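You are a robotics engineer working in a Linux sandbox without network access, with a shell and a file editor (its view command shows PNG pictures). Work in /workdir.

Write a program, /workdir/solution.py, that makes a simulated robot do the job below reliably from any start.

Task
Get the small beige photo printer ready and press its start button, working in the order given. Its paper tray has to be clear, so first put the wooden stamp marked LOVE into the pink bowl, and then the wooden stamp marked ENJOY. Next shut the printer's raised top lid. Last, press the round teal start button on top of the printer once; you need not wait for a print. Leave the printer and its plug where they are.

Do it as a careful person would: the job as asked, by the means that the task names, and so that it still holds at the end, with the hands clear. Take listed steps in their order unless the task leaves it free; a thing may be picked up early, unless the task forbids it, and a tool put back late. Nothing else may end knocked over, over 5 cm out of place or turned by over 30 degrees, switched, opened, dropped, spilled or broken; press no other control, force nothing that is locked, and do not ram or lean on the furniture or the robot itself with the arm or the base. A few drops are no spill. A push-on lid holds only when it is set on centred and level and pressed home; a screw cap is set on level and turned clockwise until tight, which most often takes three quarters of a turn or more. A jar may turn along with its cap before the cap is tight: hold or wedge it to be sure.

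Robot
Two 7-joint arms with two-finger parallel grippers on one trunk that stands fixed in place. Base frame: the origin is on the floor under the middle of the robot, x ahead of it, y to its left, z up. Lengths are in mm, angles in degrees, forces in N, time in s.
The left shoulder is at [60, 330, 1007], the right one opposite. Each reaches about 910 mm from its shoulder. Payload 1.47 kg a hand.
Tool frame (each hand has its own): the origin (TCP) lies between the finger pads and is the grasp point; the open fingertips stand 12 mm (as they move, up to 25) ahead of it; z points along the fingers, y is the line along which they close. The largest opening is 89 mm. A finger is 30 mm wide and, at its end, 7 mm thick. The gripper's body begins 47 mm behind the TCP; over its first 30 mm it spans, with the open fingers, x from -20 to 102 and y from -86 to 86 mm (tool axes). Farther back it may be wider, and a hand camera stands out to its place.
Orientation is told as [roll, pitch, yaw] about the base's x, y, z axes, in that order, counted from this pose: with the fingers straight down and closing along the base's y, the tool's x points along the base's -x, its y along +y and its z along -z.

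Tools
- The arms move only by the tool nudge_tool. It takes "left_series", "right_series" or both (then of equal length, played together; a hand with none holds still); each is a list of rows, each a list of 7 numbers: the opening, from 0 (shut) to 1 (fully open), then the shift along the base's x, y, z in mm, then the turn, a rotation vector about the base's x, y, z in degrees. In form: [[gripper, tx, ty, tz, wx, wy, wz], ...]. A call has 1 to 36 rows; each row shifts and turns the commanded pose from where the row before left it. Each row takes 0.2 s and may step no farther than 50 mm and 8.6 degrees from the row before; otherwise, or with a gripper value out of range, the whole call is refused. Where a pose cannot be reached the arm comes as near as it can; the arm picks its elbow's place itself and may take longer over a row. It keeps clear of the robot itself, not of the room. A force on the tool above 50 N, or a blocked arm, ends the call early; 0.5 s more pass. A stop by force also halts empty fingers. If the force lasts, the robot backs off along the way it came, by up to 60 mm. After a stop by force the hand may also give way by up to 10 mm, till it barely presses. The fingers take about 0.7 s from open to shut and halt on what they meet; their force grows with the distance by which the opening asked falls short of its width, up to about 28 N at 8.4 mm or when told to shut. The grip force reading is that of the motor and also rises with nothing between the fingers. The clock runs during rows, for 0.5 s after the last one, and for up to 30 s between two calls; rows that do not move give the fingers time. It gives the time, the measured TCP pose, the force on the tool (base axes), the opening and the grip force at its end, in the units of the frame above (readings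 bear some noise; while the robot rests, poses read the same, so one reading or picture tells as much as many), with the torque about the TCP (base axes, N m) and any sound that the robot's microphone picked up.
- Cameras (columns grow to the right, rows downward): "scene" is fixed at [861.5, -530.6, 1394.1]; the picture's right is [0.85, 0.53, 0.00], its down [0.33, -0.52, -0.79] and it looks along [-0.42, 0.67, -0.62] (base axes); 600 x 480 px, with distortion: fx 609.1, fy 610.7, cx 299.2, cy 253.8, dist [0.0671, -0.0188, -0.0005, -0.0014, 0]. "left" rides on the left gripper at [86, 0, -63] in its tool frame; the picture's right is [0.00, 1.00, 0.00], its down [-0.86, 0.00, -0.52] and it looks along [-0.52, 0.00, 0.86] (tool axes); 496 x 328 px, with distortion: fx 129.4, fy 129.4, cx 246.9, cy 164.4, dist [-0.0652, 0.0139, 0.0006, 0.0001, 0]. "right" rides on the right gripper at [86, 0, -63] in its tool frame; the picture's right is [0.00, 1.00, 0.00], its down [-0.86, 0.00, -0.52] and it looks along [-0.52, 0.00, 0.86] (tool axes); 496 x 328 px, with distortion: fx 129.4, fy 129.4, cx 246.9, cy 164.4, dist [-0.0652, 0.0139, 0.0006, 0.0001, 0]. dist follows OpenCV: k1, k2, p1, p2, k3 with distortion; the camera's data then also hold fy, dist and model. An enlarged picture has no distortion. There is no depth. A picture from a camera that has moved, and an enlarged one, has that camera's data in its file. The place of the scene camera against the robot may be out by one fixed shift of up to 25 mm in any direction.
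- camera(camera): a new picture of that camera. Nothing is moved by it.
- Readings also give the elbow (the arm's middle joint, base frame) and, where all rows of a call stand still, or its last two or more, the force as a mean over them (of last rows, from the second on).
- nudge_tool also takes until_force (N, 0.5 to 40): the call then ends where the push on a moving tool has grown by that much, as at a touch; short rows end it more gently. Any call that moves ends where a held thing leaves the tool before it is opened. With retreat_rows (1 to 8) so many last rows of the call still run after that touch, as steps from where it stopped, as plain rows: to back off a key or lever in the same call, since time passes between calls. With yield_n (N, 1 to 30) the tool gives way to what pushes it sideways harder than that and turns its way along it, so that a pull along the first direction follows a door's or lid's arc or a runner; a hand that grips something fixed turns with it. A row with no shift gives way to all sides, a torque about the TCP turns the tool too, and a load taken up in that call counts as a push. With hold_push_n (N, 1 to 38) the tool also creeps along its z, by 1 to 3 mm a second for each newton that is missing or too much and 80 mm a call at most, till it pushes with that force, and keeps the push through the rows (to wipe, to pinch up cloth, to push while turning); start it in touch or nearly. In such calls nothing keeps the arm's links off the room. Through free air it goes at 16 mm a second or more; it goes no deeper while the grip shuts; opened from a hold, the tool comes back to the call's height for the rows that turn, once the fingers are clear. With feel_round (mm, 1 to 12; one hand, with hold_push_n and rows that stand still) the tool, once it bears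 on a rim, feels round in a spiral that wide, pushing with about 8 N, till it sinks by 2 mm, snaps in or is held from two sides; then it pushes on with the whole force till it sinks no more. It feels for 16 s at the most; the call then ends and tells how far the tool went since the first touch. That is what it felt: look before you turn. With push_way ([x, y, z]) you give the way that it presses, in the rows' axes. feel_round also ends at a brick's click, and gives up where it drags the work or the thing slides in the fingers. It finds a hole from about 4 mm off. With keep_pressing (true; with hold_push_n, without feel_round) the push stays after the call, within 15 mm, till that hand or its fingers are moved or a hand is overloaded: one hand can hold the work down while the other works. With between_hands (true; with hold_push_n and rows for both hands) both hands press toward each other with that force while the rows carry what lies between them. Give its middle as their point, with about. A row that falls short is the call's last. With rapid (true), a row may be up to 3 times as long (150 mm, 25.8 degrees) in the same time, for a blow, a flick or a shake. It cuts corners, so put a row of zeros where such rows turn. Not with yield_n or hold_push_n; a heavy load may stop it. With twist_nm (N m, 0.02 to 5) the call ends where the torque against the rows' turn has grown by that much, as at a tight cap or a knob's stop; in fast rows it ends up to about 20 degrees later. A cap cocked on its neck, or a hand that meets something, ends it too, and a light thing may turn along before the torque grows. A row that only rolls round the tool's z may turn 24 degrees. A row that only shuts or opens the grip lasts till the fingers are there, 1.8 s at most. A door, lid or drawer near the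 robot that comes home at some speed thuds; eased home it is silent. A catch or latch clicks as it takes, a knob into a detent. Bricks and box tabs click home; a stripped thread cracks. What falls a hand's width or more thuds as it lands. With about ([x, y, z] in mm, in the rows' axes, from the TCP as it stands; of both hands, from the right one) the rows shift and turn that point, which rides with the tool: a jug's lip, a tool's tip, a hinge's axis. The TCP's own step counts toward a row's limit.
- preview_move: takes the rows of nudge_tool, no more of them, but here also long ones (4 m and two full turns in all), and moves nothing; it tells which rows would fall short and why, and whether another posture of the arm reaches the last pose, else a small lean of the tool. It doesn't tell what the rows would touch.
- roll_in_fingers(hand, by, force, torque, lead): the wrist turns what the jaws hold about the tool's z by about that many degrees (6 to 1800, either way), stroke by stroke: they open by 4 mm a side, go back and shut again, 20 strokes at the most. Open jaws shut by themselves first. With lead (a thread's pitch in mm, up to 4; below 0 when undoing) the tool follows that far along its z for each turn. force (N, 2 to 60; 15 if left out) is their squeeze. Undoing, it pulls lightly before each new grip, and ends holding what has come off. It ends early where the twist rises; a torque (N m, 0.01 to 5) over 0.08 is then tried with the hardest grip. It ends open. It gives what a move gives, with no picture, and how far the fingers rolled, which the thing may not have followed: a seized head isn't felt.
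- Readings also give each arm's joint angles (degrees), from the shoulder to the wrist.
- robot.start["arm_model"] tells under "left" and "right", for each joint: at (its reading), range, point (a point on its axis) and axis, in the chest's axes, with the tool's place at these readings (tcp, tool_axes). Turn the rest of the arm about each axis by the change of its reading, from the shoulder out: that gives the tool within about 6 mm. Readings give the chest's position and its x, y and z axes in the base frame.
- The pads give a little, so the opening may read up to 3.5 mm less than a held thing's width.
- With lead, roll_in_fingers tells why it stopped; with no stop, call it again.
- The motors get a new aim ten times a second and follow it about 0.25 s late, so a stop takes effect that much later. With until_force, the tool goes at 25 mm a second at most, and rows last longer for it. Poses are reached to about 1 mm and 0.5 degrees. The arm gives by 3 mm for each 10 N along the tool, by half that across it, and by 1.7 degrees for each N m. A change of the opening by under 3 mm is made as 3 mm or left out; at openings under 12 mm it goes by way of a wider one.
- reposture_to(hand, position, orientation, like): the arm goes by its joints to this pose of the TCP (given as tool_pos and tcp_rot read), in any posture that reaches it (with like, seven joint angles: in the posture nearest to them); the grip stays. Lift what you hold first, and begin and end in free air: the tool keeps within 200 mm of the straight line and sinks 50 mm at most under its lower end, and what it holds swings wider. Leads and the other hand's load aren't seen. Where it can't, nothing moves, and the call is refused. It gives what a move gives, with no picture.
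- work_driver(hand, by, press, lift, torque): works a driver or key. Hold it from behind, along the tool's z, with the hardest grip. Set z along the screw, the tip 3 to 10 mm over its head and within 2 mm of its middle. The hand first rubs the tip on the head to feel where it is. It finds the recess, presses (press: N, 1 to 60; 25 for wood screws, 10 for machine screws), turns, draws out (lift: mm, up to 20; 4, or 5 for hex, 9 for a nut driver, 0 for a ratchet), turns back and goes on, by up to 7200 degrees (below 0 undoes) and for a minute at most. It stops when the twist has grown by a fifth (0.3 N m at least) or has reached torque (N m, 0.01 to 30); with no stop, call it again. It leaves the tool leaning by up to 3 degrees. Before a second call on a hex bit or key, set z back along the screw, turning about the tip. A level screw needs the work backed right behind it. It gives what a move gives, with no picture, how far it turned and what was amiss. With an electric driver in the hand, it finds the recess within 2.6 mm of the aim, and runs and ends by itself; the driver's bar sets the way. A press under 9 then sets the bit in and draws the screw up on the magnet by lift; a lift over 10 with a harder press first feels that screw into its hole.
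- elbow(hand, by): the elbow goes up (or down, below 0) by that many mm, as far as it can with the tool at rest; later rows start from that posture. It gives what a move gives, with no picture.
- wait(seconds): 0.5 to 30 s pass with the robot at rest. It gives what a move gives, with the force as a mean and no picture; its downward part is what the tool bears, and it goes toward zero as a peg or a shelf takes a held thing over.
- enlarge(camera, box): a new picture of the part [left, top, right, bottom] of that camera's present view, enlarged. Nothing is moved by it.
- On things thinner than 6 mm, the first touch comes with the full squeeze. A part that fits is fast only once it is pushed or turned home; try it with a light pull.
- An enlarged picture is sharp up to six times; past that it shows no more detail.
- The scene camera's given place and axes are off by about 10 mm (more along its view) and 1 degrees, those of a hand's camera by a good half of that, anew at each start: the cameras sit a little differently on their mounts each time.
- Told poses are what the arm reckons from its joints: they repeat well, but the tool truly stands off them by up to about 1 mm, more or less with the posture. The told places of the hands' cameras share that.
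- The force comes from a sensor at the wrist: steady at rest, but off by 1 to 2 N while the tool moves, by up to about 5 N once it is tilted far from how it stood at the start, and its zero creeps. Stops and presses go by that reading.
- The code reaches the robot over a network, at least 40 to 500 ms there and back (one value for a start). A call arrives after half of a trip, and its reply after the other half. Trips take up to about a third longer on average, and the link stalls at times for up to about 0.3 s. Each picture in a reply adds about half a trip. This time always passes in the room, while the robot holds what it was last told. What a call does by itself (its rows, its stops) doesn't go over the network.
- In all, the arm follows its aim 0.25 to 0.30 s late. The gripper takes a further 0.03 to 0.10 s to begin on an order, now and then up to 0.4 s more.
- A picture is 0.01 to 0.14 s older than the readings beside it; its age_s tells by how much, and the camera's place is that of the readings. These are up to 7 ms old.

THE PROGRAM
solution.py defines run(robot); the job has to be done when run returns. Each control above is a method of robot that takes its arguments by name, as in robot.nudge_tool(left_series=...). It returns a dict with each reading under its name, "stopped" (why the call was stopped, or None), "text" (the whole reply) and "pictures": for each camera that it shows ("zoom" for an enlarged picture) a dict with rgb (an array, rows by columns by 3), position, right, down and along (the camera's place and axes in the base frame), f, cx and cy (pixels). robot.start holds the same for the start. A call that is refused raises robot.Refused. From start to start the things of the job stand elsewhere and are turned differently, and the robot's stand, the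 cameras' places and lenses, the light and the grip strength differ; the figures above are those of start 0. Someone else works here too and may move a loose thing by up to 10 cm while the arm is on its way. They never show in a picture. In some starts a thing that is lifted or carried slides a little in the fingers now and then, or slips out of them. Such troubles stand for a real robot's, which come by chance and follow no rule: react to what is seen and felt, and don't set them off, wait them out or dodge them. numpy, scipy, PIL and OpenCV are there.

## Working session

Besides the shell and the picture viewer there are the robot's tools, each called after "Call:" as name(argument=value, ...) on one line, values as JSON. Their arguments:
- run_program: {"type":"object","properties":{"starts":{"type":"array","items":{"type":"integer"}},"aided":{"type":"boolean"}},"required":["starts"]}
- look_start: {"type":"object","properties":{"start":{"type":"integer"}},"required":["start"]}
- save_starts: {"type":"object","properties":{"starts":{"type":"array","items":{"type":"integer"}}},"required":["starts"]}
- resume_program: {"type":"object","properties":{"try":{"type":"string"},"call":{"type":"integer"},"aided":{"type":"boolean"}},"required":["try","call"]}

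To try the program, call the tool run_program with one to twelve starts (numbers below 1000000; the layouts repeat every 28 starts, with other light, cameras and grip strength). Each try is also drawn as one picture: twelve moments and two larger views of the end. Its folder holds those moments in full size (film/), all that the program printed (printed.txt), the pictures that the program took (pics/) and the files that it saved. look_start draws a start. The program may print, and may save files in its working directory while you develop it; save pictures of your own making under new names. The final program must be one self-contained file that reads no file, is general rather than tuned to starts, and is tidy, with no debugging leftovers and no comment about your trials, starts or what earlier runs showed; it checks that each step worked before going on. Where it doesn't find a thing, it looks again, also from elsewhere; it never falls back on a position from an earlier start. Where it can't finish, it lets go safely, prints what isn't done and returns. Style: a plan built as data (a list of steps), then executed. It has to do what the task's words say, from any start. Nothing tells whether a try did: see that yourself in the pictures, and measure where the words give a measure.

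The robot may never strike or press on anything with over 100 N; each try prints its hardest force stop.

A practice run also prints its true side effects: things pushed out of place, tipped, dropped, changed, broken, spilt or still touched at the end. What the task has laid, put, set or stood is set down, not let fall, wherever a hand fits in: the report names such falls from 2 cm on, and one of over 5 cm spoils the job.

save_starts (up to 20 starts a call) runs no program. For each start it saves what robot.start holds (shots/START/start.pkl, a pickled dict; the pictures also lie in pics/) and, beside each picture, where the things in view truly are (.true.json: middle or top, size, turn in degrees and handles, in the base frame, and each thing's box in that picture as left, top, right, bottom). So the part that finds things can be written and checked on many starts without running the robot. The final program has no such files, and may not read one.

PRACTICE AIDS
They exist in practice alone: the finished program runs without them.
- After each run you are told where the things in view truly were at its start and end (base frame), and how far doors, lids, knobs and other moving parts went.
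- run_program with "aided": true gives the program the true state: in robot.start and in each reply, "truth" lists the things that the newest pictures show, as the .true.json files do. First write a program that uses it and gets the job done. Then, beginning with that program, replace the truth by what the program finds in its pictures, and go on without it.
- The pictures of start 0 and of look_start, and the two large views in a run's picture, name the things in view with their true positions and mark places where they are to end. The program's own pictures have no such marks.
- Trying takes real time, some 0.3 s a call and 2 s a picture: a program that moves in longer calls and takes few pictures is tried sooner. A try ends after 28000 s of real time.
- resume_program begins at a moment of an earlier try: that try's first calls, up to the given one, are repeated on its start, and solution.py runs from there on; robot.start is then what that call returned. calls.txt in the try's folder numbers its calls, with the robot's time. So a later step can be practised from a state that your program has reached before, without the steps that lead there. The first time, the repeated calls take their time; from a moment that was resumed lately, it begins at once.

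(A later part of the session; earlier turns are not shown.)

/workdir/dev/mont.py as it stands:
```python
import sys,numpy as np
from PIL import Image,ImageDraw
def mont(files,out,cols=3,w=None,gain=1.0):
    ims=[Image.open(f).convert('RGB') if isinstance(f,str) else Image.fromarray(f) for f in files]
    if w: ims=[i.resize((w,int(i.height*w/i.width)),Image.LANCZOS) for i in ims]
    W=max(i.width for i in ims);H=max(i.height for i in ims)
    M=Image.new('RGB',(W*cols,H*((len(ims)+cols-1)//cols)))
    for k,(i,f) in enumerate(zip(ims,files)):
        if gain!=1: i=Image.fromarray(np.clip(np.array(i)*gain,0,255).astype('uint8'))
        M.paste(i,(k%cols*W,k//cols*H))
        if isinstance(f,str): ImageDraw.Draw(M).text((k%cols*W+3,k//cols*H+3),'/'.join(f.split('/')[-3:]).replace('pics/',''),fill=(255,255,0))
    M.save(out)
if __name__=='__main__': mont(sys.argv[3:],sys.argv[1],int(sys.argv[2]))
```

Call:
run_program(starts=[1,2,3,4,5,6], aided=true)

```text
start 1: the program ran to its end; ended at 88 s after 66 calls; force stops 0; side effects: none; picture: runs/005_start1/film.png
truly, at the start (base frame, mm): love stamp middle [640.0, -130.0, 799.0], turned -90.0 degrees; pink bead bowl middle [681.0, 249.0, 780.0], turned 89.0 degrees; enjoy stamp middle [695.0, -130.0, 799.0], turned -90.0 degrees; printer lid middle [839.0, -130.0, 859.0], turned to 44.7 degrees (shut 0.0, open 100.0); print key middle [776.0, -192.0, 831.0], slid to -0.0 (shut 0.0, open 3.0); blank chipboard tag middle [788.0, -340.0, 764.0], turned -87.0 degrees; photo printer middle [748.0, -130.0, 794.0], turned -90.0 degrees
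truly, at the end (base frame, mm): love stamp middle [669.0, 255.0, 784.0], turned -110.0 degrees; pink bead bowl middle [681.0, 249.0, 780.0], turned 89.0 degrees; enjoy stamp middle [697.0, 244.0, 796.0], turned -109.0 degrees; printer lid middle [827.0, -130.0, 832.0], turned to -0.0 degrees (shut 0.0, open 100.0); print key middle [776.0, -192.0, 831.0], slid to -0.0 (shut 0.0, open 3.0); ink ribbon cassette middle [829.0, -130.0, 814.0], turned -90.0 degrees; photo printer middle [748.0, -130.0, 794.0], turned -90.0 degrees; photo printer cord middle [872.0, -256.0, 781.0]; blank chipboard tag middle [788.0, -340.0, 764.0], turned -87.0 degrees; photo printer plug middle [950.0, -230.0, 781.0], turned -90.0 degrees; lid middle [996.0, -290.0, 856.0], turned -112.0 degrees; blank chipboard tag middle [792.0, -435.0, 764.0], turned -92.0 degrees; white paint bottle middle [996.0, -290.0, 810.0], turned -112.0 degrees; craft mat middle [830.0, -435.0, 761.0], turned -90.0 degrees; lid middle [1012.0, -336.0, 856.0], turned -80.0 degrees; lid middle [990.0, -382.0, 856.0], turned -59.0 degrees
truly, parts that move: printer lid turns from 0 (shut) to 100 (open) degrees: 44.7 at the start, -0 to 44.7 on the way, -0 at the end; print key slides from 0 (shut) to 3 (open) mm: -0 at the start, -0 to -0 on the way, -0 at the end; album cover turns from 0 (shut) to 194 (open) degrees: 139.3 at the start, 139.3 to 139.3 on the way, 139.3 at the end; pink page turns from 0 (shut) to 186 (open) degrees: 10.6 at the start, 10.6 to 10.6 on the way, 10.6 at the end; teal page turns from 0 (shut) to 182 (open) degrees: 6.8 at the start, 6.8 to 6.8 on the way, 6.8 at the end; gold dotted page turns from 0 (shut) to 178 (open) degrees: 3.2 at the start, 3.2 to 3.2 on the way, 3.2 at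 the end; lamp button slides from 0 (shut) to 4 (open) mm: -0 at the start, -0 to -0 on the way, -0 at the end
0, -32.2, 76.3, 5.7]
STOP stopped in row 16 (left hand): the force on the tool changed by as much as was asked; the commanded pose now lies on the row's line, as far along as the tool got
touch t 51.7 [700.  243.5 826.2] [-0.2, -5.0, 162.4] F [-0.2, 0.3, -0.3] T [-0.01, 0.01, -0.01] w 58.0 27.6 q [-15.1, 54.1, 38.8, 68.4, -32.8, 73.2, 6.1]
    {'name': 'enjoy stamp', 'centre': [698.0, 244.0, 798.0], 'yaw': -108.0, 'tilt': 37, 'foot_top_z': [776.0, 820.0]}
    {'name': 'pink bead bowl', 'centre': [681.0, 249.0, 780.0], 'yaw': 89.0, 'tilt': 0, 'foot_top_z': [760.0, 801.0]}
[]
RES love stamp u -13.2 v 2.1 z 784.0 tilt 35 [762.0, 805.0]
RES enjoy stamp u 16.8 v 0.0 z 796.0 tilt 36 [774.0, 818.0]
look t 63.1 [ 736.3 -141.7  981.9] [-0.1, 29.8, -170.1] F [-0.6, -0.1, 0.5] T [0.05, 0.01, -0.01] w 88.9 0.1 q [22.1, 25.9, -7.1, 91.9, -0.3, 32.8, 6.8]
above t 66.9 [ 837.  -170.8  910.1] [0.0, 30.1, -169.6] F [-0.7, -0.7, -0.6] T [0.14, -0.05, 0.03] w 0.0 20.1 q [13.9, 50.4, -3.6, 63.5, 3.0, 36.1, 0.0]
lid50 t 69.4 [ 828.4 -169.4  903.4] [0.0, 30.1, -169.6] F [-0.4, -0.4, 0.2] T [0.1, 0.01, 0.02] w 0.0 20.2 q [14.3, 48.6, -3.7, 67.8, 3.0, 33.6, 0.2]
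[]
lid40 t 71.0 [ 821.1 -169.5  896.3] [0.0, 30.1, -169.6] F [-0.2, -0.1, 0.4] T [0.05, 0.06, 0.0] w 0.0 20.1 q [14.6, 47.2, -3.7, 71.5, 2.9, 31.3, 0.3]
[]
lid30 t 72.7 [ 814.8 -170.2  888.5] [0.0, 30.1, -169.6] F [-0.3, 0.0, -0.2] T [0.05, 0.01, -0.01] w 0.0 19.9 q [14.7, 46.3, -3.7, 74.4, 2.9, 29.2, 0.4]
[]
    {'name': 'printer lid', 'centre': [831.0, -130.0, 849.0], 'now': 26.4}
lid20 t 74.5 [ 810.7 -170.   878.5] [0.0, 30.1, -169.6] F [-0.3, -0.5, 0.2] T [0.1, 0.02, 0.02] w 0.0 20.1 q [14.9, 46.1, -3.7, 76.4, 2.9, 27.4, 0.4]
[]
lid10 t 76.1 [ 807.8 -170.   868.2] [0.0, 30.1, -169.6] F [-0.3, -0.4, 0.2] T [0.09, 0.04, 0.01] w 0.0 20.6 q [14.9, 46.4, -3.7, 77.7, 2.9, 25.9, 0.5]
[]
STOP stopped in row 5 (right hand): the force on the tool changed by as much as was asked; the commanded pose now lies on the row's line, as far along as the tool got
lid-3 t 77.9 [ 806.9 -169.5  862. ] [0.0, 30.1, -169.6] F [-1.0, -0.5, 0.7] T [0.1, -0.01, 0.01] w 0.0 21.7 q [15.0, 46.8, -3.6, 78.2, 2.9, 25.1, 0.6]
['heard: thud']
    {'name': 'printer lid', 'centre': [827.0, -130.0, 832.0], 'now': -0.0}
    {'name': 'printer lid', 'centre': [827.0, -130.0, 832.0], 'now': -0.0}
key t 86.8 [ 776.1 -193.   873.2] [0.0, 30.1, -170.1] F [-0.4, -0.3, 0.3] T [0.08, 0.02, 0.0] w 0.0 19.8 q [13.6, 38.7, -3.2, 90.1, 3.0, 21.1, -0.7]
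['heard: click']

start 2: the program ran to its end; ended at 103 s after 66 calls; force stops 0; side effects: none; picture: runs/005_start2/film.png
truly, at the start (base frame, mm): love stamp middle [640.0, -80.0, 799.0], turned -90.0 degrees; pink bead bowl middle [653.0, 173.0, 780.0], turned 118.0 degrees; enjoy stamp middle [695.0, -80.0, 799.0], turned -90.0 degrees; printer lid middle [839.0, -80.0, 859.0], turned to 44.7 degrees (shut 0.0, open 100.0); print key middle [776.0, -142.0, 831.0], slid to -0.0 (shut 0.0, open 3.0)
truly, at the end (base frame, mm): love stamp middle [641.0, 178.0, 784.0], turned -114.0 degrees; pink bead bowl middle [656.0, 171.0, 780.0], turned 118.0 degrees; enjoy stamp middle [672.0, 164.0, 794.0], turned -114.0 degrees; printer lid middle [827.0, -80.0, 832.0], turned to -0.0 degrees (shut 0.0, open 100.0); print key middle [776.0, -142.0, 831.0], slid to -0.0 (shut 0.0, open 3.0); ink ribbon cassette middle [829.0, -80.0, 814.0], turned -90.0 degrees; photo printer middle [748.0, -80.0, 794.0], turned -90.0 degrees; photo printer cord middle [872.0, -206.0, 781.0]; blank chipboard tag middle [788.0, -290.0, 764.0], turned -87.0 degrees; photo printer plug middle [950.0, -180.0, 781.0], turned -90.0 degrees; lid middle [996.0, -240.0, 856.0], turned -112.0 degrees; blank chipboard tag middle [792.0, -385.0, 764.0], turned -92.0 degrees; white paint bottle middle [996.0, -240.0, 810.0], turned -112.0 degrees; craft mat middle [830.0, -385.0, 761.0], turned -90.0 degrees; lid middle [1012.0, -286.0, 856.0], turned -80.0 degrees; lid middle [990.0, -332.0, 856.0], turned -59.0 degrees
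truly, parts that move: printer lid turns from 0 (shut) to 100 (open) degrees: 44.7 at the start, -0 to 44.7 on the way, -0 at the end; print key slides from 0 (shut) to 3 (open) mm: -0 at the start, -0 to -0 on the way, -0 at the end; pink page turns from 0 (shut) to 186 (open) degrees: 10.6 at the start, 10.6 to 10.6 on the way, 10.6 at the end; teal page turns from 0 (shut) to 182 (open) degrees: 6.8 at the start, 6.8 to 6.8 on the way, 6.8 at the end; gold dotted page turns from 0 (shut) to 178 (open) degrees: 3.2 at the start, 3.2 to 3.2 on the way, 3.2 at the end; album cover turns from 0 (shut) to 194 (open) degrees: 139.3 at the start, 139.3 to 139.3 on the way, 139.3 at the end; lamp button slides from 0 (shut) to 4 (open) mm: -0 at the start, -0 to -0 on the way, -0 at the end
8, 72.5, -29.4, 73.5, 6.1]
STOP stopped in row 20 (left hand): the force on the tool changed by as much as was asked; the commanded pose now lies on the row's line, as far along as the tool got
touch t 58.5 [670.9 163.8 817.6] [-0.3, -5.1, 155.5] F [0.4, 0.0, -0.3] T [0.01, 0.06, 0.0] w 58.0 28.0 q [-9.0, 51.7, 38.2, 74.2, -32.1, 70.0, 7.4]
    {'name': 'enjoy stamp', 'centre': [670.0, 165.0, 795.0], 'yaw': -114.0, 'tilt': 35, 'foot_top_z': [773.0, 817.0]}
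    {'name': 'pink bead bowl', 'centre': [654.0, 172.0, 780.0], 'yaw': 117.0, 'tilt': 0, 'foot_top_z': [760.0, 801.0]}
[]
RES love stamp u -16.6 v 0.1 z 784.0 tilt 39 [762.0, 805.0]
RES enjoy stamp u 17.5 v 0.4 z 794.0 tilt 35 [772.0, 815.0]
look t 71.8 [736.  -89.2 980.4] [0.2, 30.1, -169.9] F [0.7, 0.6, 0.3] T [-0.1, 0.11, -0.04] w 88.8 0.1 q [18.6, 29.0, 2.5, 86.9, -11.5, 34.9, 18.2]
above t 78.1 [ 836.6 -120.1  912.4] [0.2, 29.9, -169.8] F [0.6, 0.6, 0.1] T [-0.1, 0.08, -0.03] w 0.0 22.6 q [13.7, 54.2, 3.7, 56.3, -8.8, 40.0, 10.3]
lid50 t 80.6 [ 827.5 -120.2  905.2] [0.2, 29.9, -169.9] F [0.7, 0.8, 0.2] T [-0.11, 0.1, -0.04] w 0.0 22.9 q [13.8, 51.8, 3.5, 61.7, -9.1, 37.1, 11.0]
[]
lid40 t 82.4 [ 820.6 -120.4  897.8] [0.2, 29.9, -169.8] F [0.7, 0.8, 0.0] T [-0.12, 0.09, -0.04] w 0.0 22.8 q [13.9, 50.3, 3.2, 65.6, -9.3, 34.7, 11.5]
[]
lid30 t 84.2 [ 814.8 -120.3  889.7] [0.2, 29.9, -169.8] F [0.8, 0.8, 0.0] T [-0.11, 0.1, -0.04] w 0.0 23.2 q [14.1, 49.3, 3.0, 68.6, -9.6, 32.7, 12.0]
[]
    {'name': 'printer lid', 'centre': [832.0, -80.0, 850.0], 'now': 27.3}
lid20 t 86.5 [ 809.7 -120.3  879.9] [0.2, 29.9, -169.8] F [0.7, 0.7, 0.3] T [-0.1, 0.1, -0.04] w 0.0 22.2 q [14.2, 48.8, 2.8, 71.1, -9.8, 30.6, 12.5]
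[]
lid10 t 88.3 [ 807.4 -119.6  870.4] [0.2, 29.9, -169.8] F [0.8, 0.7, 0.1] T [-0.11, 0.11, -0.04] w 0.0 22.5 q [14.4, 49.1, 2.5, 72.2, -10.0, 29.3, 12.9]
[]
STOP stopped in row 5 (right hand): the force on the tool changed by as much as was asked; the commanded pose now lies on the row's line, as far along as the tool got
lid-3 t 90.2 [ 806.9 -120.3  862. ] [0.2, 29.9, -169.9] F [0.6, 0.7, 0.6] T [-0.11, 0.11, -0.04] w 0.0 22.0 q [14.4, 49.6, 2.4, 72.8, -10.0, 28.2, 13.0]
['heard: thud']
    {'name': 'printer lid', 'centre': [827.0, -80.0, 832.0], 'now': -0.0}
    {'name': 'printer lid', 'centre': [827.0, -80.0, 832.0], 'now': -0.0}
key t 100.6 [ 776.3 -141.2  873.7] [-0.4, 30.0, -170.0] F [0.7, 0.7, 0.0] T [-0.1, 0.09, -0.05] w 0.0 23.1 q [12.6, 41.0, 2.9, 85.8, -9.4, 23.5, 11.8]
['heard: click']

start 3: the program ran to its end; ended at 86 s after 66 calls; force stops 0; side effects: none; picture: runs/005_start3/film.png
truly, at the start (base frame, mm): love stamp middle [640.0, -30.0, 799.0], turned -90.0 degrees; pink bead bowl middle [588.0, 331.0, 780.0], turned 77.0 degrees; enjoy stamp middle [695.0, -30.0, 799.0], turned -90.0 degrees; printer lid middle [839.0, -30.0, 859.0], turned to 44.7 degrees (shut 0.0, open 100.0); print key middle [776.0, -92.0, 831.0], slid to -0.0 (shut 0.0, open 3.0)
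truly, at the end (base frame, mm): love stamp middle [576.0, 333.0, 784.0], turned -100.0 degrees; pink bead bowl middle [590.0, 331.0, 780.0], turned 77.0 degrees; enjoy stamp middle [607.0, 328.0, 794.0], turned -100.0 degrees; printer lid middle [827.0, -30.0, 832.0], turned to -0.0 degrees (shut 0.0, open 100.0); print key middle [776.0, -92.0, 831.0], slid to -0.0 (shut 0.0, open 3.0); ink ribbon cassette middle [829.0, -30.0, 814.0], turned -90.0 degrees; photo printer middle [749.0, -30.0, 794.0], turned -90.0 degrees; photo printer cord middle [872.0, -156.0, 781.0]; blank chipboard tag middle [788.0, -240.0, 764.0], turned -87.0 degrees; photo printer plug middle [950.0, -130.0, 781.0], turned -90.0 degrees; lid middle [996.0, -190.0, 856.0], turned -112.0 degrees; blank chipboard tag middle [792.0, -335.0, 764.0], turned -92.0 degrees; white paint bottle middle [996.0, -190.0, 810.0], turned -112.0 degrees; craft mat middle [830.0, -335.0, 761.0], turned -90.0 degrees; lid middle [1012.0, -236.0, 856.0], turned -80.0 degrees; lid middle [990.0, -282.0, 856.0], turned -59.0 degrees
truly, parts that move: printer lid turns from 0 (shut) to 100 (open) degrees: 44.7 at the start, -0 to 44.7 on the way, -0 at the end; print key slides from 0 (shut) to 3 (open) mm: -0 at the start, -0 to -0 on the way, -0 at the end; pink page turns from 0 (shut) to 186 (open) degrees: 10.6 at the start, 10.6 to 10.6 on the way, 10.6 at the end; teal page turns from 0 (shut) to 182 (open) degrees: 6.8 at the start, 6.8 to 6.8 on the way, 6.8 at the end; gold dotted page turns from 0 (shut) to 178 (open) degrees: 3.2 at the start, 3.2 to 3.2 on the way, 3.2 at the end; album cover turns from 0 (shut) to 194 (open) degrees: 139.3 at the start, 139.3 to 139.3 on the way, 139.3 at the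 end; lamp button slides from 0 (shut) to 4 (open) mm: -0 at the start, -0 to -0 on the way, -0 at the end
 58.1 27.6 q [-87.9, 9.0, 82.5, 149.7, -10.2, 0.4, -7.3]
over t 45.0 [607.7 327.4 854.6] [0.3, -10.2, 169.9] F [0.2, -0.4, -0.3] T [0.05, 0.02, -0.02] w 58.1 27.9 q [-34.2, 37.5, 44.6, 93.5, -27.3, 71.3, 8.0]
STOP stopped in row 20 (left hand): the force on the tool changed by as much as was asked; the commanded pose now lies on the row's line, as far along as the tool got
touch t 49.7 [607.3 328.2 818.5] [0.3, -10.2, 169.9] F [-0.3, -0.2, 0.0] T [0.04, 0.01, -0.01] w 58.1 27.7 q [-33.1, 40.2, 42.5, 95.4, -29.1, 67.0, 9.0]
    {'name': 'enjoy stamp', 'centre': [605.0, 328.0, 794.0], 'yaw': -100.0, 'tilt': 40, 'foot_top_z': [772.0, 816.0]}
    {'name': 'pink bead bowl', 'centre': [588.0, 331.0, 780.0], 'yaw': 77.0, 'tilt': 0, 'foot_top_z': [760.0, 801.0]}
[]
RES love stamp u -14.1 v -0.4 z 784.0 tilt 40 [762.0, 805.0]
RES enjoy stamp u 17.3 v -0.0 z 794.0 tilt 40 [772.0, 816.0]
look t 61.4 [736.4 -41.3 981.8] [0.1, 29.8, -169.8] F [0.3, -0.1, 1.0] T [0.01, 0.12, 0.0] w 88.8 0.1 q [21.8, 33.3, 3.8, 79.7, -14.7, 38.9, 23.4]
above t 65.7 [837.  -69.8 912.8] [0.4, 30.1, -170.1] F [0.5, 0.1, 0.6] T [-0.01, 0.12, -0.03] w 0.0 22.7 q [17.8, 60.5, 4.3, 44.9, -12.0, 45.5, 15.3]
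lid50 t 67.3 [827.9 -69.6 906.6] [0.3, 30.1, -170.1] F [0.1, -0.3, 0.0] T [0.05, 0.04, 0.01] w 0.0 22.6 q [17.8, 57.0, 4.0, 52.2, -12.5, 41.7, 16.5]
[]
lid40 t 68.9 [821.4 -70.  899.4] [0.3, 30.1, -170.1] F [0.7, 0.0, 0.5] T [0.01, 0.13, 0.0] w 0.0 23.1 q [17.8, 55.1, 3.7, 56.8, -12.8, 39.0, 17.3]
[]
lid30 t 70.5 [814.9 -69.8 891.5] [0.3, 30.1, -170.1] F [0.3, 0.0, 0.7] T [0.0, 0.09, -0.01] w 0.0 22.7 q [18.0, 53.6, 3.4, 60.7, -13.2, 36.7, 18.1]
[]
    {'name': 'printer lid', 'centre': [832.0, -30.0, 850.0], 'now': 27.8}
lid20 t 72.3 [810.2 -70.1 882.1] [0.3, 30.1, -170.1] F [0.2, -0.4, 0.6] T [0.06, 0.08, 0.03] w 0.0 22.8 q [18.1, 52.9, 3.2, 63.5, -13.5, 34.6, 18.7]
[]
lid10 t 74.0 [807.6 -69.4 871.8] [0.3, 30.1, -170.1] F [-0.1, -0.1, 0.7] T [0.02, 0.04, -0.02] w 0.0 22.7 q [18.3, 53.0, 2.9, 64.9, -13.7, 33.0, 19.2]
[]
lid-3 t 75.6 [807.1 -69.8 862.2] [0.3, 30.3, -170.2] F [-1.2, -0.6, 4.7] T [-0.01, 0.14, 0.0] w 0.0 21.8 q [18.4, 53.5, 2.6, 65.8, -13.9, 31.5, 19.6]
['heard: thud']
    {'name': 'printer lid', 'centre': [827.0, -30.0, 832.0], 'now': -0.0}
    {'name': 'printer lid', 'centre': [827.0, -30.0, 832.0], 'now': -0.0}
key t 84.1 [775.6 -91.5 873.6] [-0.3, 30.1, -169.9] F [0.6, 0.1, 0.3] T [-0.01, 0.09, -0.01] w 0.0 22.5 q [16.6, 43.8, 3.0, 80.9, -13.5, 25.9, 18.6]
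['heard: click']

start 4: the program ran to its end; ended at 93 s after 66 calls; force stops 0; side effects: none; picture: runs/005_start4/film.png
truly, at the start (base frame, mm): love stamp middle [640.0, -130.0, 799.0], turned -90.0 degrees; pink bead bowl middle [679.0, 155.0, 780.0], turned 176.0 degrees; enjoy stamp middle [695.0, -130.0, 799.0], turned -90.0 degrees; printer lid middle [839.0, -130.0, 859.0], turned to 44.7 degrees (shut 0.0, open 100.0); print key middle [776.0, -192.0, 831.0], slid to -0.0 (shut 0.0, open 3.0)
truly, at the end (base frame, mm): love stamp middle [668.0, 161.0, 783.0], turned -116.0 degrees; pink bead bowl middle [679.0, 155.0, 780.0], turned 175.0 degrees; enjoy stamp middle [695.0, 147.0, 797.0], turned -116.0 degrees; printer lid middle [827.0, -130.0, 832.0], turned to -0.0 degrees (shut 0.0, open 100.0); print key middle [776.0, -192.0, 831.0], slid to -0.0 (shut 0.0, open 3.0); ink ribbon cassette middle [829.0, -130.0, 814.0], turned -90.0 degrees; photo printer middle [748.0, -130.0, 794.0], turned -90.0 degrees; photo printer cord middle [872.0, -256.0, 781.0]; blank chipboard tag middle [788.0, -340.0, 764.0], turned -87.0 degrees; photo printer plug middle [950.0, -230.0, 781.0], turned -90.0 degrees; lid middle [996.0, -290.0, 856.0], turned -112.0 degrees; blank chipboard tag middle [792.0, -435.0, 764.0], turned -92.0 degrees; white paint bottle middle [996.0, -290.0, 810.0], turned -112.0 degrees; craft mat middle [830.0, -435.0, 761.0], turned -90.0 degrees; lid middle [1012.0, -336.0, 856.0], turned -80.0 degrees; lid middle [990.0, -382.0, 856.0], turned -59.0 degrees
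truly, parts that move: printer lid turns from 0 (shut) to 100 (open) degrees: 44.7 at the start, -0 to 44.7 on the way, -0 at the end; print key slides from 0 (shut) to 3 (open) mm: -0 at the start, -0 to -0 on the way, -0 at the end; album cover turns from 0 (shut) to 194 (open) degrees: 139.3 at the start, 139.3 to 139.3 on the way, 139.3 at the end; pink page turns from 0 (shut) to 186 (open) degrees: 10.6 at the start, 10.6 to 10.6 on the way, 10.6 at the end; teal page turns from 0 (shut) to 182 (open) degrees: 6.8 at the start, 6.8 to 6.8 on the way, 6.8 at the end; gold dotted page turns from 0 (shut) to 178 (open) degrees: 3.2 at the start, 3.2 to 3.2 on the way, 3.2 at the end; lamp button slides from 0 (shut) to 4 (open) mm: -0 at the start, -0 to -0 on the way, -0 at the end
ped in row 18 (left hand): the force on the tool changed by as much as was asked; the commanded pose now lies on the row's line, as far along as the tool got
touch t 55.8 [696.7 146.9 822.8] [-0.2, -5.1, 154.4] F [0.2, 0.2, 0.1] T [-0.05, 0.01, 0.0] w 58.0 27.6 q [-1.6, 57.2, 33.5, 60.4, -29.4, 75.1, 3.5]
    {'name': 'enjoy stamp', 'centre': [695.0, 147.0, 797.0], 'yaw': -116.0, 'tilt': 37, 'foot_top_z': [775.0, 818.0]}
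    {'name': 'pink bead bowl', 'centre': [679.0, 155.0, 780.0], 'yaw': 175.0, 'tilt': 0, 'foot_top_z': [760.0, 801.0]}
[]
RES love stamp u -12.5 v 0.6 z 783.0 tilt 35 [762.0, 805.0]
RES enjoy stamp u 17.9 v -0.2 z 797.0 tilt 37 [775.0, 818.0]
look t 67.0 [ 736.7 -139.5  981.3] [0.1, 29.8, -170.0] F [0.1, -1.6, -1.2] T [0.22, -0.11, 0.11] w 88.7 0.2 q [30.2, 26.9, -16.6, 91.4, 6.8, 33.2, 2.5]
above t 70.8 [ 836.3 -169.4  912.5] [0.0, 30.0, -169.6] F [0.0, -1.3, -2.3] T [0.19, -0.16, 0.09] w 0.0 19.8 q [18.4, 50.7, -11.0, 63.2, 11.3, 36.9, -3.9]
lid50 t 72.5 [ 827.7 -169.7  906.5] [0.0, 30.1, -169.6] F [0.0, -1.2, -1.9] T [0.17, -0.16, 0.1] w 0.0 19.4 q [19.0, 48.7, -10.9, 67.8, 11.4, 34.3, -4.2]
[]
lid40 t 74.2 [ 821.1 -169.1  898.9] [0.0, 30.1, -169.6] F [-0.3, -1.2, -1.4] T [0.17, -0.16, 0.1] w 0.0 18.8 q [19.4, 47.6, -10.9, 71.0, 11.4, 32.2, -4.2]
[]
lid30 t 75.9 [ 815.  -169.6  891.2] [0.0, 30.1, -169.6] F [-0.2, -1.2, -1.7] T [0.17, -0.16, 0.09] w 0.0 19.7 q [19.7, 46.7, -10.7, 74.0, 11.5, 30.1, -4.4]
[]
    {'name': 'printer lid', 'centre': [832.0, -130.0, 851.0], 'now': 28.6}
lid20 t 77.7 [ 810.5 -168.8  881.7] [0.0, 30.1, -169.6] F [0.0, -1.5, -1.5] T [0.21, -0.13, 0.11] w 0.0 19.3 q [20.0, 46.4, -10.6, 76.1, 11.6, 28.3, -4.5]
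[]
lid10 t 79.4 [ 807.5 -169.4  870.7] [0.0, 30.1, -169.6] F [0.0, -1.2, -1.6] T [0.18, -0.13, 0.09] w 0.0 19.3 q [20.0, 46.6, -10.3, 77.6, 11.8, 26.6, -4.7]
[]
STOP stopped in row 5 (right hand): the force on the tool changed by as much as was asked; the commanded pose now lies on the row's line, as far along as the tool got
lid-3 t 81.3 [ 806.6 -169.4  861.8] [0.0, 30.1, -169.6] F [-0.5, -1.2, -1.3] T [0.16, -0.15, 0.09] w 0.0 22.0 q [19.9, 47.2, -10.1, 78.0, 11.8, 25.6, -4.8]
['heard: thud']
    {'name': 'printer lid', 'centre': [827.0, -130.0, 832.0], 'now': -0.0}
    {'name': 'printer lid', 'centre': [827.0, -130.0, 832.0], 'now': -0.0}
key t 91.6 [ 775.9 -193.6  873.3] [-0.1, 30.2, -170.1] F [-0.1, -1.1, -1.6] T [0.16, -0.15, 0.08] w 0.0 19.6 q [18.7, 39.0, -9.2, 90.1, 11.8, 21.3, -6.7]
['heard: click']

start 5: the program ran to its end; ended at 92 s after 66 calls; force stops 0; side effects: none; picture: runs/005_start5/film.png
truly, at the start (base frame, mm): love stamp middle [640.0, -130.0, 799.0], turned -90.0 degrees; pink bead bowl middle [505.0, -62.0, 780.0], turned 64.0 degrees; enjoy stamp middle [695.0, -130.0, 799.0], turned -90.0 degrees; printer lid middle [839.0, -130.0, 859.0], turned to 44.7 degrees (shut 0.0, open 100.0); print key middle [776.0, -192.0, 831.0], slid to -0.0 (shut 0.0, open 3.0)
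truly, at the end (base frame, mm): love stamp middle [497.0, -52.0, 783.0], turned -141.0 degrees; pink bead bowl middle [506.0, -63.0, 780.0], turned 64.0 degrees; enjoy stamp middle [517.0, -76.0, 796.0], turned -141.0 degrees; printer lid middle [827.0, -130.0, 832.0], turned to -0.0 degrees (shut 0.0, open 100.0); print key middle [776.0, -192.0, 831.0], slid to -0.0 (shut 0.0, open 3.0); ink ribbon cassette middle [829.0, -130.0, 814.0], turned -90.0 degrees; photo printer middle [748.0, -130.0, 794.0], turned -90.0 degrees; photo printer cord middle [872.0, -256.0, 781.0]; blank chipboard tag middle [788.0, -340.0, 764.0], turned -87.0 degrees; photo printer plug middle [950.0, -230.0, 781.0], turned -90.0 degrees; lid middle [996.0, -290.0, 856.0], turned -112.0 degrees; blank chipboard tag middle [792.0, -435.0, 764.0], turned -92.0 degrees; white paint bottle middle [996.0, -290.0, 810.0], turned -112.0 degrees; craft mat middle [830.0, -435.0, 761.0], turned -90.0 degrees; lid middle [1012.0, -336.0, 856.0], turned -80.0 degrees; journal card middle [937.0, 51.0, 848.0], turned -86.0 degrees
truly, parts that move: printer lid turns from 0 (shut) to 100 (open) degrees: 44.7 at the start, -0 to 44.7 on the way, -0 at the end; print key slides from 0 (shut) to 3 (open) mm: -0 at the start, -0 to -0 on the way, -0 at the end; album cover turns from 0 (shut) to 194 (open) degrees: 139.3 at the start, 139.3 to 139.3 on the way, 139.3 at the end; pink page turns from 0 (shut) to 186 (open) degrees: 10.6 at the start, 10.6 to 10.6 on the way, 10.6 at the end; teal page turns from 0 (shut) to 182 (open) degrees: 6.8 at the start, 6.8 to 6.8 on the way, 6.8 at the end; gold dotted page turns from 0 (shut) to 178 (open) degrees: 3.2 at the start, 3.2 to 3.2 on the way,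 3.2 at the end
.1, 21.0, 53.8, 133.0, -46.1, 8.3, 21.6]
over t 47.5 [518.5 -78.5 852.7] [0.1, -15.3, 128.8] F [0.1, -0.1, -0.4] T [0.02, 0.01, 0.0] w 58.1 27.9 q [20.4, 57.0, 43.3, 59.3, -34.6, 90.9, 6.5]
STOP stopped in row 19 (left hand): the force on the tool changed by as much as was asked; the commanded pose now lies on the row's line, as far along as the tool got
touch t 52.2 [518.6 -78.5 819.9] [0.1, -15.2, 128.8] F [0.0, 0.2, -0.2] T [0.03, 0.03, 0.01] w 58.1 27.5 q [20.1, 58.7, 42.2, 61.7, -35.2, 87.0, 7.1]
    {'name': 'enjoy stamp', 'centre': [515.0, -75.0, 796.0], 'yaw': -141.0, 'tilt': 45, 'foot_top_z': [774.0, 818.0]}
    {'name': 'pink bead bowl', 'centre': [505.0, -62.0, 780.0], 'yaw': 64.0, 'tilt': 0, 'foot_top_z': [760.0, 801.0]}
[]
RES love stamp u -14.2 v -0.2 z 783.0 tilt 34 [762.0, 804.0]
RES enjoy stamp u 17.0 v 0.5 z 796.0 tilt 45 [774.0, 818.0]
look t 64.6 [ 735.6 -139.4  980.8] [0.2, 29.9, -169.6] F [0.2, 0.2, -0.2] T [-0.02, -0.01, -0.03] w 88.9 0.1 q [18.8, 25.7, -3.0, 92.1, -3.6, 32.5, 8.7]
above t 69.2 [ 836.  -169.6  912.5] [0.0, 30.0, -170.2] F [0.3, 0.2, -0.2] T [-0.01, 0.03, -0.03] w 0.0 20.2 q [12.4, 50.1, -0.9, 63.6, -0.8, 36.3, 2.8]
lid50 t 71.0 [ 827.7 -169.9  907.2] [0.0, 30.1, -170.3] F [0.3, 0.0, 0.1] T [0.02, 0.01, -0.02] w 0.0 19.0 q [12.6, 48.1, -1.0, 68.1, -0.9, 33.8, 3.0]
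[]
lid40 t 72.7 [ 820.  -169.2  899.4] [0.0, 30.1, -170.2] F [0.3, 0.1, 0.2] T [-0.01, 0.05, -0.02] w 0.0 19.8 q [12.9, 46.7, -1.1, 71.7, -1.0, 31.5, 3.3]
[]
lid30 t 74.5 [ 814.1 -169.8  889.8] [0.0, 30.0, -170.3] F [0.4, 0.2, 0.3] T [-0.01, 0.06, -0.03] w 0.0 19.4 q [13.0, 46.0, -1.1, 74.6, -1.1, 29.5, 3.5]
[]
    {'name': 'printer lid', 'centre': [831.0, -130.0, 849.0], 'now': 26.4}
lid20 t 76.5 [ 809.  -169.7  880.9] [0.0, 30.1, -170.2] F [0.6, 0.1, 0.2] T [0.01, 0.07, -0.03] w 0.0 19.3 q [13.1, 45.6, -1.2, 76.7, -1.2, 27.6, 3.7]
[]
lid10 t 78.3 [ 806.8 -169.7  871.1] [0.0, 30.1, -170.3] F [0.2, 0.1, 0.1] T [0.01, 0.01, -0.01] w 0.0 19.9 q [13.2, 45.9, -1.2, 78.0, -1.2, 26.1, 3.8]
[]
lid-3 t 80.0 [ 806.3 -169.4  862.6] [0.0, 30.3, -170.2] F [-1.6, -0.6, 5.4] T [0.0, 0.1, 0.0] w 0.0 22.0 q [13.2, 46.5, -1.3, 78.6, -1.3, 24.6, 3.9]
['heard: thud']
    {'name': 'printer lid', 'centre': [827.0, -130.0, 832.0], 'now': -0.0}
    {'name': 'printer lid', 'centre': [827.0, -130.0, 832.0], 'now': -0.0}
key t 89.8 [ 776.2 -190.1  873. ] [0.2, 30.0, -169.9] F [0.4, 0.1, 0.2] T [0.0, 0.06, -0.02] w 0.0 19.3 q [11.6, 38.8, -0.6, 89.8, -0.9, 21.3, 2.0]
['heard: click']

start 6: the program ran to its end; ended at 101 s after 66 calls; force stops 0; side effects: none; picture: runs/005_start6/film.png
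truly, at the start (base frame, mm): love stamp middle [590.0, -80.0, 799.0], turned -90.0 degrees; pink bead bowl middle [573.0, 337.0, 780.0], turned 72.0 degrees; enjoy stamp middle [645.0, -80.0, 799.0], turned -90.0 degrees; printer lid middle [789.0, -80.0, 859.0], turned to 44.7 degrees (shut 0.0, open 100.0); print key middle [726.0, -142.0, 831.0], slid to -0.0 (shut 0.0, open 3.0); photo printer middle [698.0, -80.0, 794.0], turned -90.0 degrees; ink ribbon cassette middle [779.0, -80.0, 814.0], turned -90.0 degrees; blank chipboard tag middle [738.0, -290.0, 764.0], turned -87.0 degrees
truly, at the end (base frame, mm): love stamp middle [557.0, 338.0, 784.0], turned -99.0 degrees; pink bead bowl middle [572.0, 336.0, 780.0], turned 72.0 degrees; enjoy stamp middle [589.0, 331.0, 795.0], turned -103.0 degrees; printer lid middle [777.0, -80.0, 832.0], turned to -0.0 degrees (shut 0.0, open 100.0); print key middle [726.0, -142.0, 831.0], slid to -0.0 (shut 0.0, open 3.0); ink ribbon cassette middle [779.0, -80.0, 814.0], turned -90.0 degrees; photo printer middle [698.0, -80.0, 794.0], turned -90.0 degrees; photo printer cord middle [822.0, -206.0, 781.0]; blank chipboard tag middle [738.0, -290.0, 764.0], turned -87.0 degrees; photo printer plug middle [900.0, -180.0, 781.0], turned -90.0 degrees; lid middle [946.0, -240.0, 856.0], turned -112.0 degrees; blank chipboard tag middle [742.0, -385.0, 764.0], turned -92.0 degrees; white paint bottle middle [946.0, -240.0, 810.0], turned -112.0 degrees; craft mat middle [780.0, -385.0, 761.0], turned -90.0 degrees; lid middle [962.0, -286.0, 856.0], turned -80.0 degrees; lid middle [940.0, -332.0, 856.0], turned -59.0 degrees
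truly, parts that move: printer lid turns from 0 (shut) to 100 (open) degrees: 44.7 at the start, -0 to 44.7 on the way, -0 at the end; print key slides from 0 (shut) to 3 (open) mm: -0 at the start, -0 to -0 on the way, -0 at the end; pink page turns from 0 (shut) to 186 (open) degrees: 10.6 at the start, 10.6 to 10.6 on the way, 10.6 at the end; album cover turns from 0 (shut) to 194 (open) degrees: 139.3 at the start, 139.3 to 139.3 on the way, 139.3 at the end; teal page turns from 0 (shut) to 182 (open) degrees: 6.8 at the start, 6.8 to 6.8 on the way, 6.8 at the end; gold dotted page turns from 0 (shut) to 178 (open) degrees: 3.2 at the start, 3.2 to 3.2 on the way, 3.2 at the end; lamp button slides from 0 (shut) to 4 (open) mm: -0 at the start, -0 to -0 on the way, -0 at the end
3, -1.9, 30.5, 149.2, 50.7, 4.0, -54.6]
over t 54.9 [591.2 331.  854.4] [0.1, -5.0, 170.7] F [0.0, 0.1, -0.1] T [0.0, -0.01, -0.02] w 58.1 27.3 q [-22.0, 24.3, 24.9, 105.7, -12.6, 57.7, -0.6]
STOP stopped in row 16 (left hand): the force on the tool changed by as much as was asked; the commanded pose now lies on the row's line, as far along as the tool got
touch t 59.5 [591.6 331.1 825.8] [0.1, -5.0, 170.7] F [0.1, -0.1, -0.1] T [0.01, 0.0, -0.01] w 58.1 27.3 q [-21.2, 27.1, 23.9, 106.8, -14.0, 54.0, 0.3]
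    {'name': 'enjoy stamp', 'centre': [590.0, 332.0, 801.0], 'yaw': -99.0, 'tilt': 35, 'foot_top_z': [780.0, 822.0]}
    {'name': 'pink bead bowl', 'centre': [572.0, 336.0, 780.0], 'yaw': 72.0, 'tilt': 0, 'foot_top_z': [760.0, 801.0]}
[]
RES love stamp u -15.1 v -0.5 z 784.0 tilt 39 [762.0, 805.0]
RES enjoy stamp u 17.6 v -2.2 z 795.0 tilt 33 [772.0, 818.0]
look t 71.4 [686.8 -89.  980.6] [0.1, 29.9, -170.1] F [0.2, 0.0, 0.2] T [-0.01, 0.03, -0.01] w 88.8 0.2 q [32.7, 20.5, -11.8, 100.2, -4.7, 30.6, 16.3]
above t 76.3 [ 786.6 -120.3  912.3] [0.2, 30.2, -169.7] F [0.1, 0.0, -0.7] T [0.01, -0.02, -0.02] w 0.0 22.9 q [23.0, 41.4, -8.5, 79.2, 3.0, 29.8, 5.6]
lid50 t 78.1 [ 778.1 -119.7  906.3] [0.2, 30.3, -169.7] F [0.2, 0.1, -0.2] T [-0.01, 0.02, -0.02] w 0.0 22.8 q [23.6, 40.1, -8.7, 82.4, 2.8, 27.8, 6.0]
[]
lid40 t 80.0 [ 770.8 -120.2  899.5] [0.2, 30.3, -169.7] F [0.1, 0.0, 0.1] T [0.0, 0.02, -0.02] w 0.0 22.9 q [24.0, 39.2, -8.8, 85.1, 2.7, 26.0, 6.3]
[]
lid30 t 81.8 [ 764.3 -120.   890.3] [0.2, 30.2, -169.7] F [0.1, 0.1, -0.1] T [-0.01, 0.03, -0.02] w 0.0 22.5 q [24.4, 38.7, -8.9, 87.6, 2.6, 24.1, 6.6]
[]
    {'name': 'printer lid', 'centre': [782.0, -80.0, 850.0], 'now': 28.0}
lid20 t 84.0 [ 760.1 -120.   880.5] [0.2, 30.2, -169.7] F [0.2, -0.2, 0.0] T [0.03, 0.02, 0.0] w 0.0 22.7 q [24.6, 38.8, -8.9, 89.2, 2.5, 22.4, 6.8]
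[]
lid10 t 85.9 [ 757.2 -119.8  870.6] [0.2, 30.3, -169.7] F [0.2, 0.0, 0.0] T [0.02, 0.03, -0.01] w 0.0 22.4 q [24.7, 39.2, -8.9, 90.4, 2.5, 20.9, 6.9]
[]
lid-3 t 87.7 [ 757.  -119.3  861.6] [0.2, 30.4, -169.7] F [-2.4, -0.9, 4.8] T [-0.02, 0.09, -0.01] w 0.0 22.0 q [24.7, 40.0, -8.8, 90.7, 2.6, 19.6, 7.0]
['heard: thud']
    {'name': 'printer lid', 'centre': [777.0, -80.0, 832.0], 'now': -0.0}
    {'name': 'printer lid', 'centre': [777.0, -80.0, 832.0], 'now': -0.0}
key t 99.3 [ 726.5 -143.1  872.9] [0.0, 29.9, -170.0] F [0.2, 0.1, -0.1] T [-0.01, 0.02, -0.03] w 0.0 22.8 q [23.7, 32.5, -8.5, 100.8, 2.4, 17.2, 5.6]
['heard: click']
```

```bash
cd /workdir
cp solution.py dev/aided1.py; cat > dev/view.py <<'E'
import sys,pickle,glob
sys.path.insert(0,'/workdir/dev')
from mont import mont
def load(run): return pickle.load(open(f'/workdir/runs/{run}/data.pkl','rb'))
if __name__=='__main__':
    tags=sys.argv[1].split(','); ims=[]
    for run in sys.argv[3:]:
        D=load(run)
        for t in tags:
            k=0
            if ':' in t: t,k=t.split(':'); k=int(k)
            ims.append([d for d in D if d['tag']==t][k]['pic']['rgb'])
    mont(ims,'/tmp/m.png',int(sys.argv[2]))
E
python3 dev/view.py survey,look,hover,bowl,over:1,placed:1,printer2,printer3 4 005_start1 005_start5
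```

```text
(no output)
```

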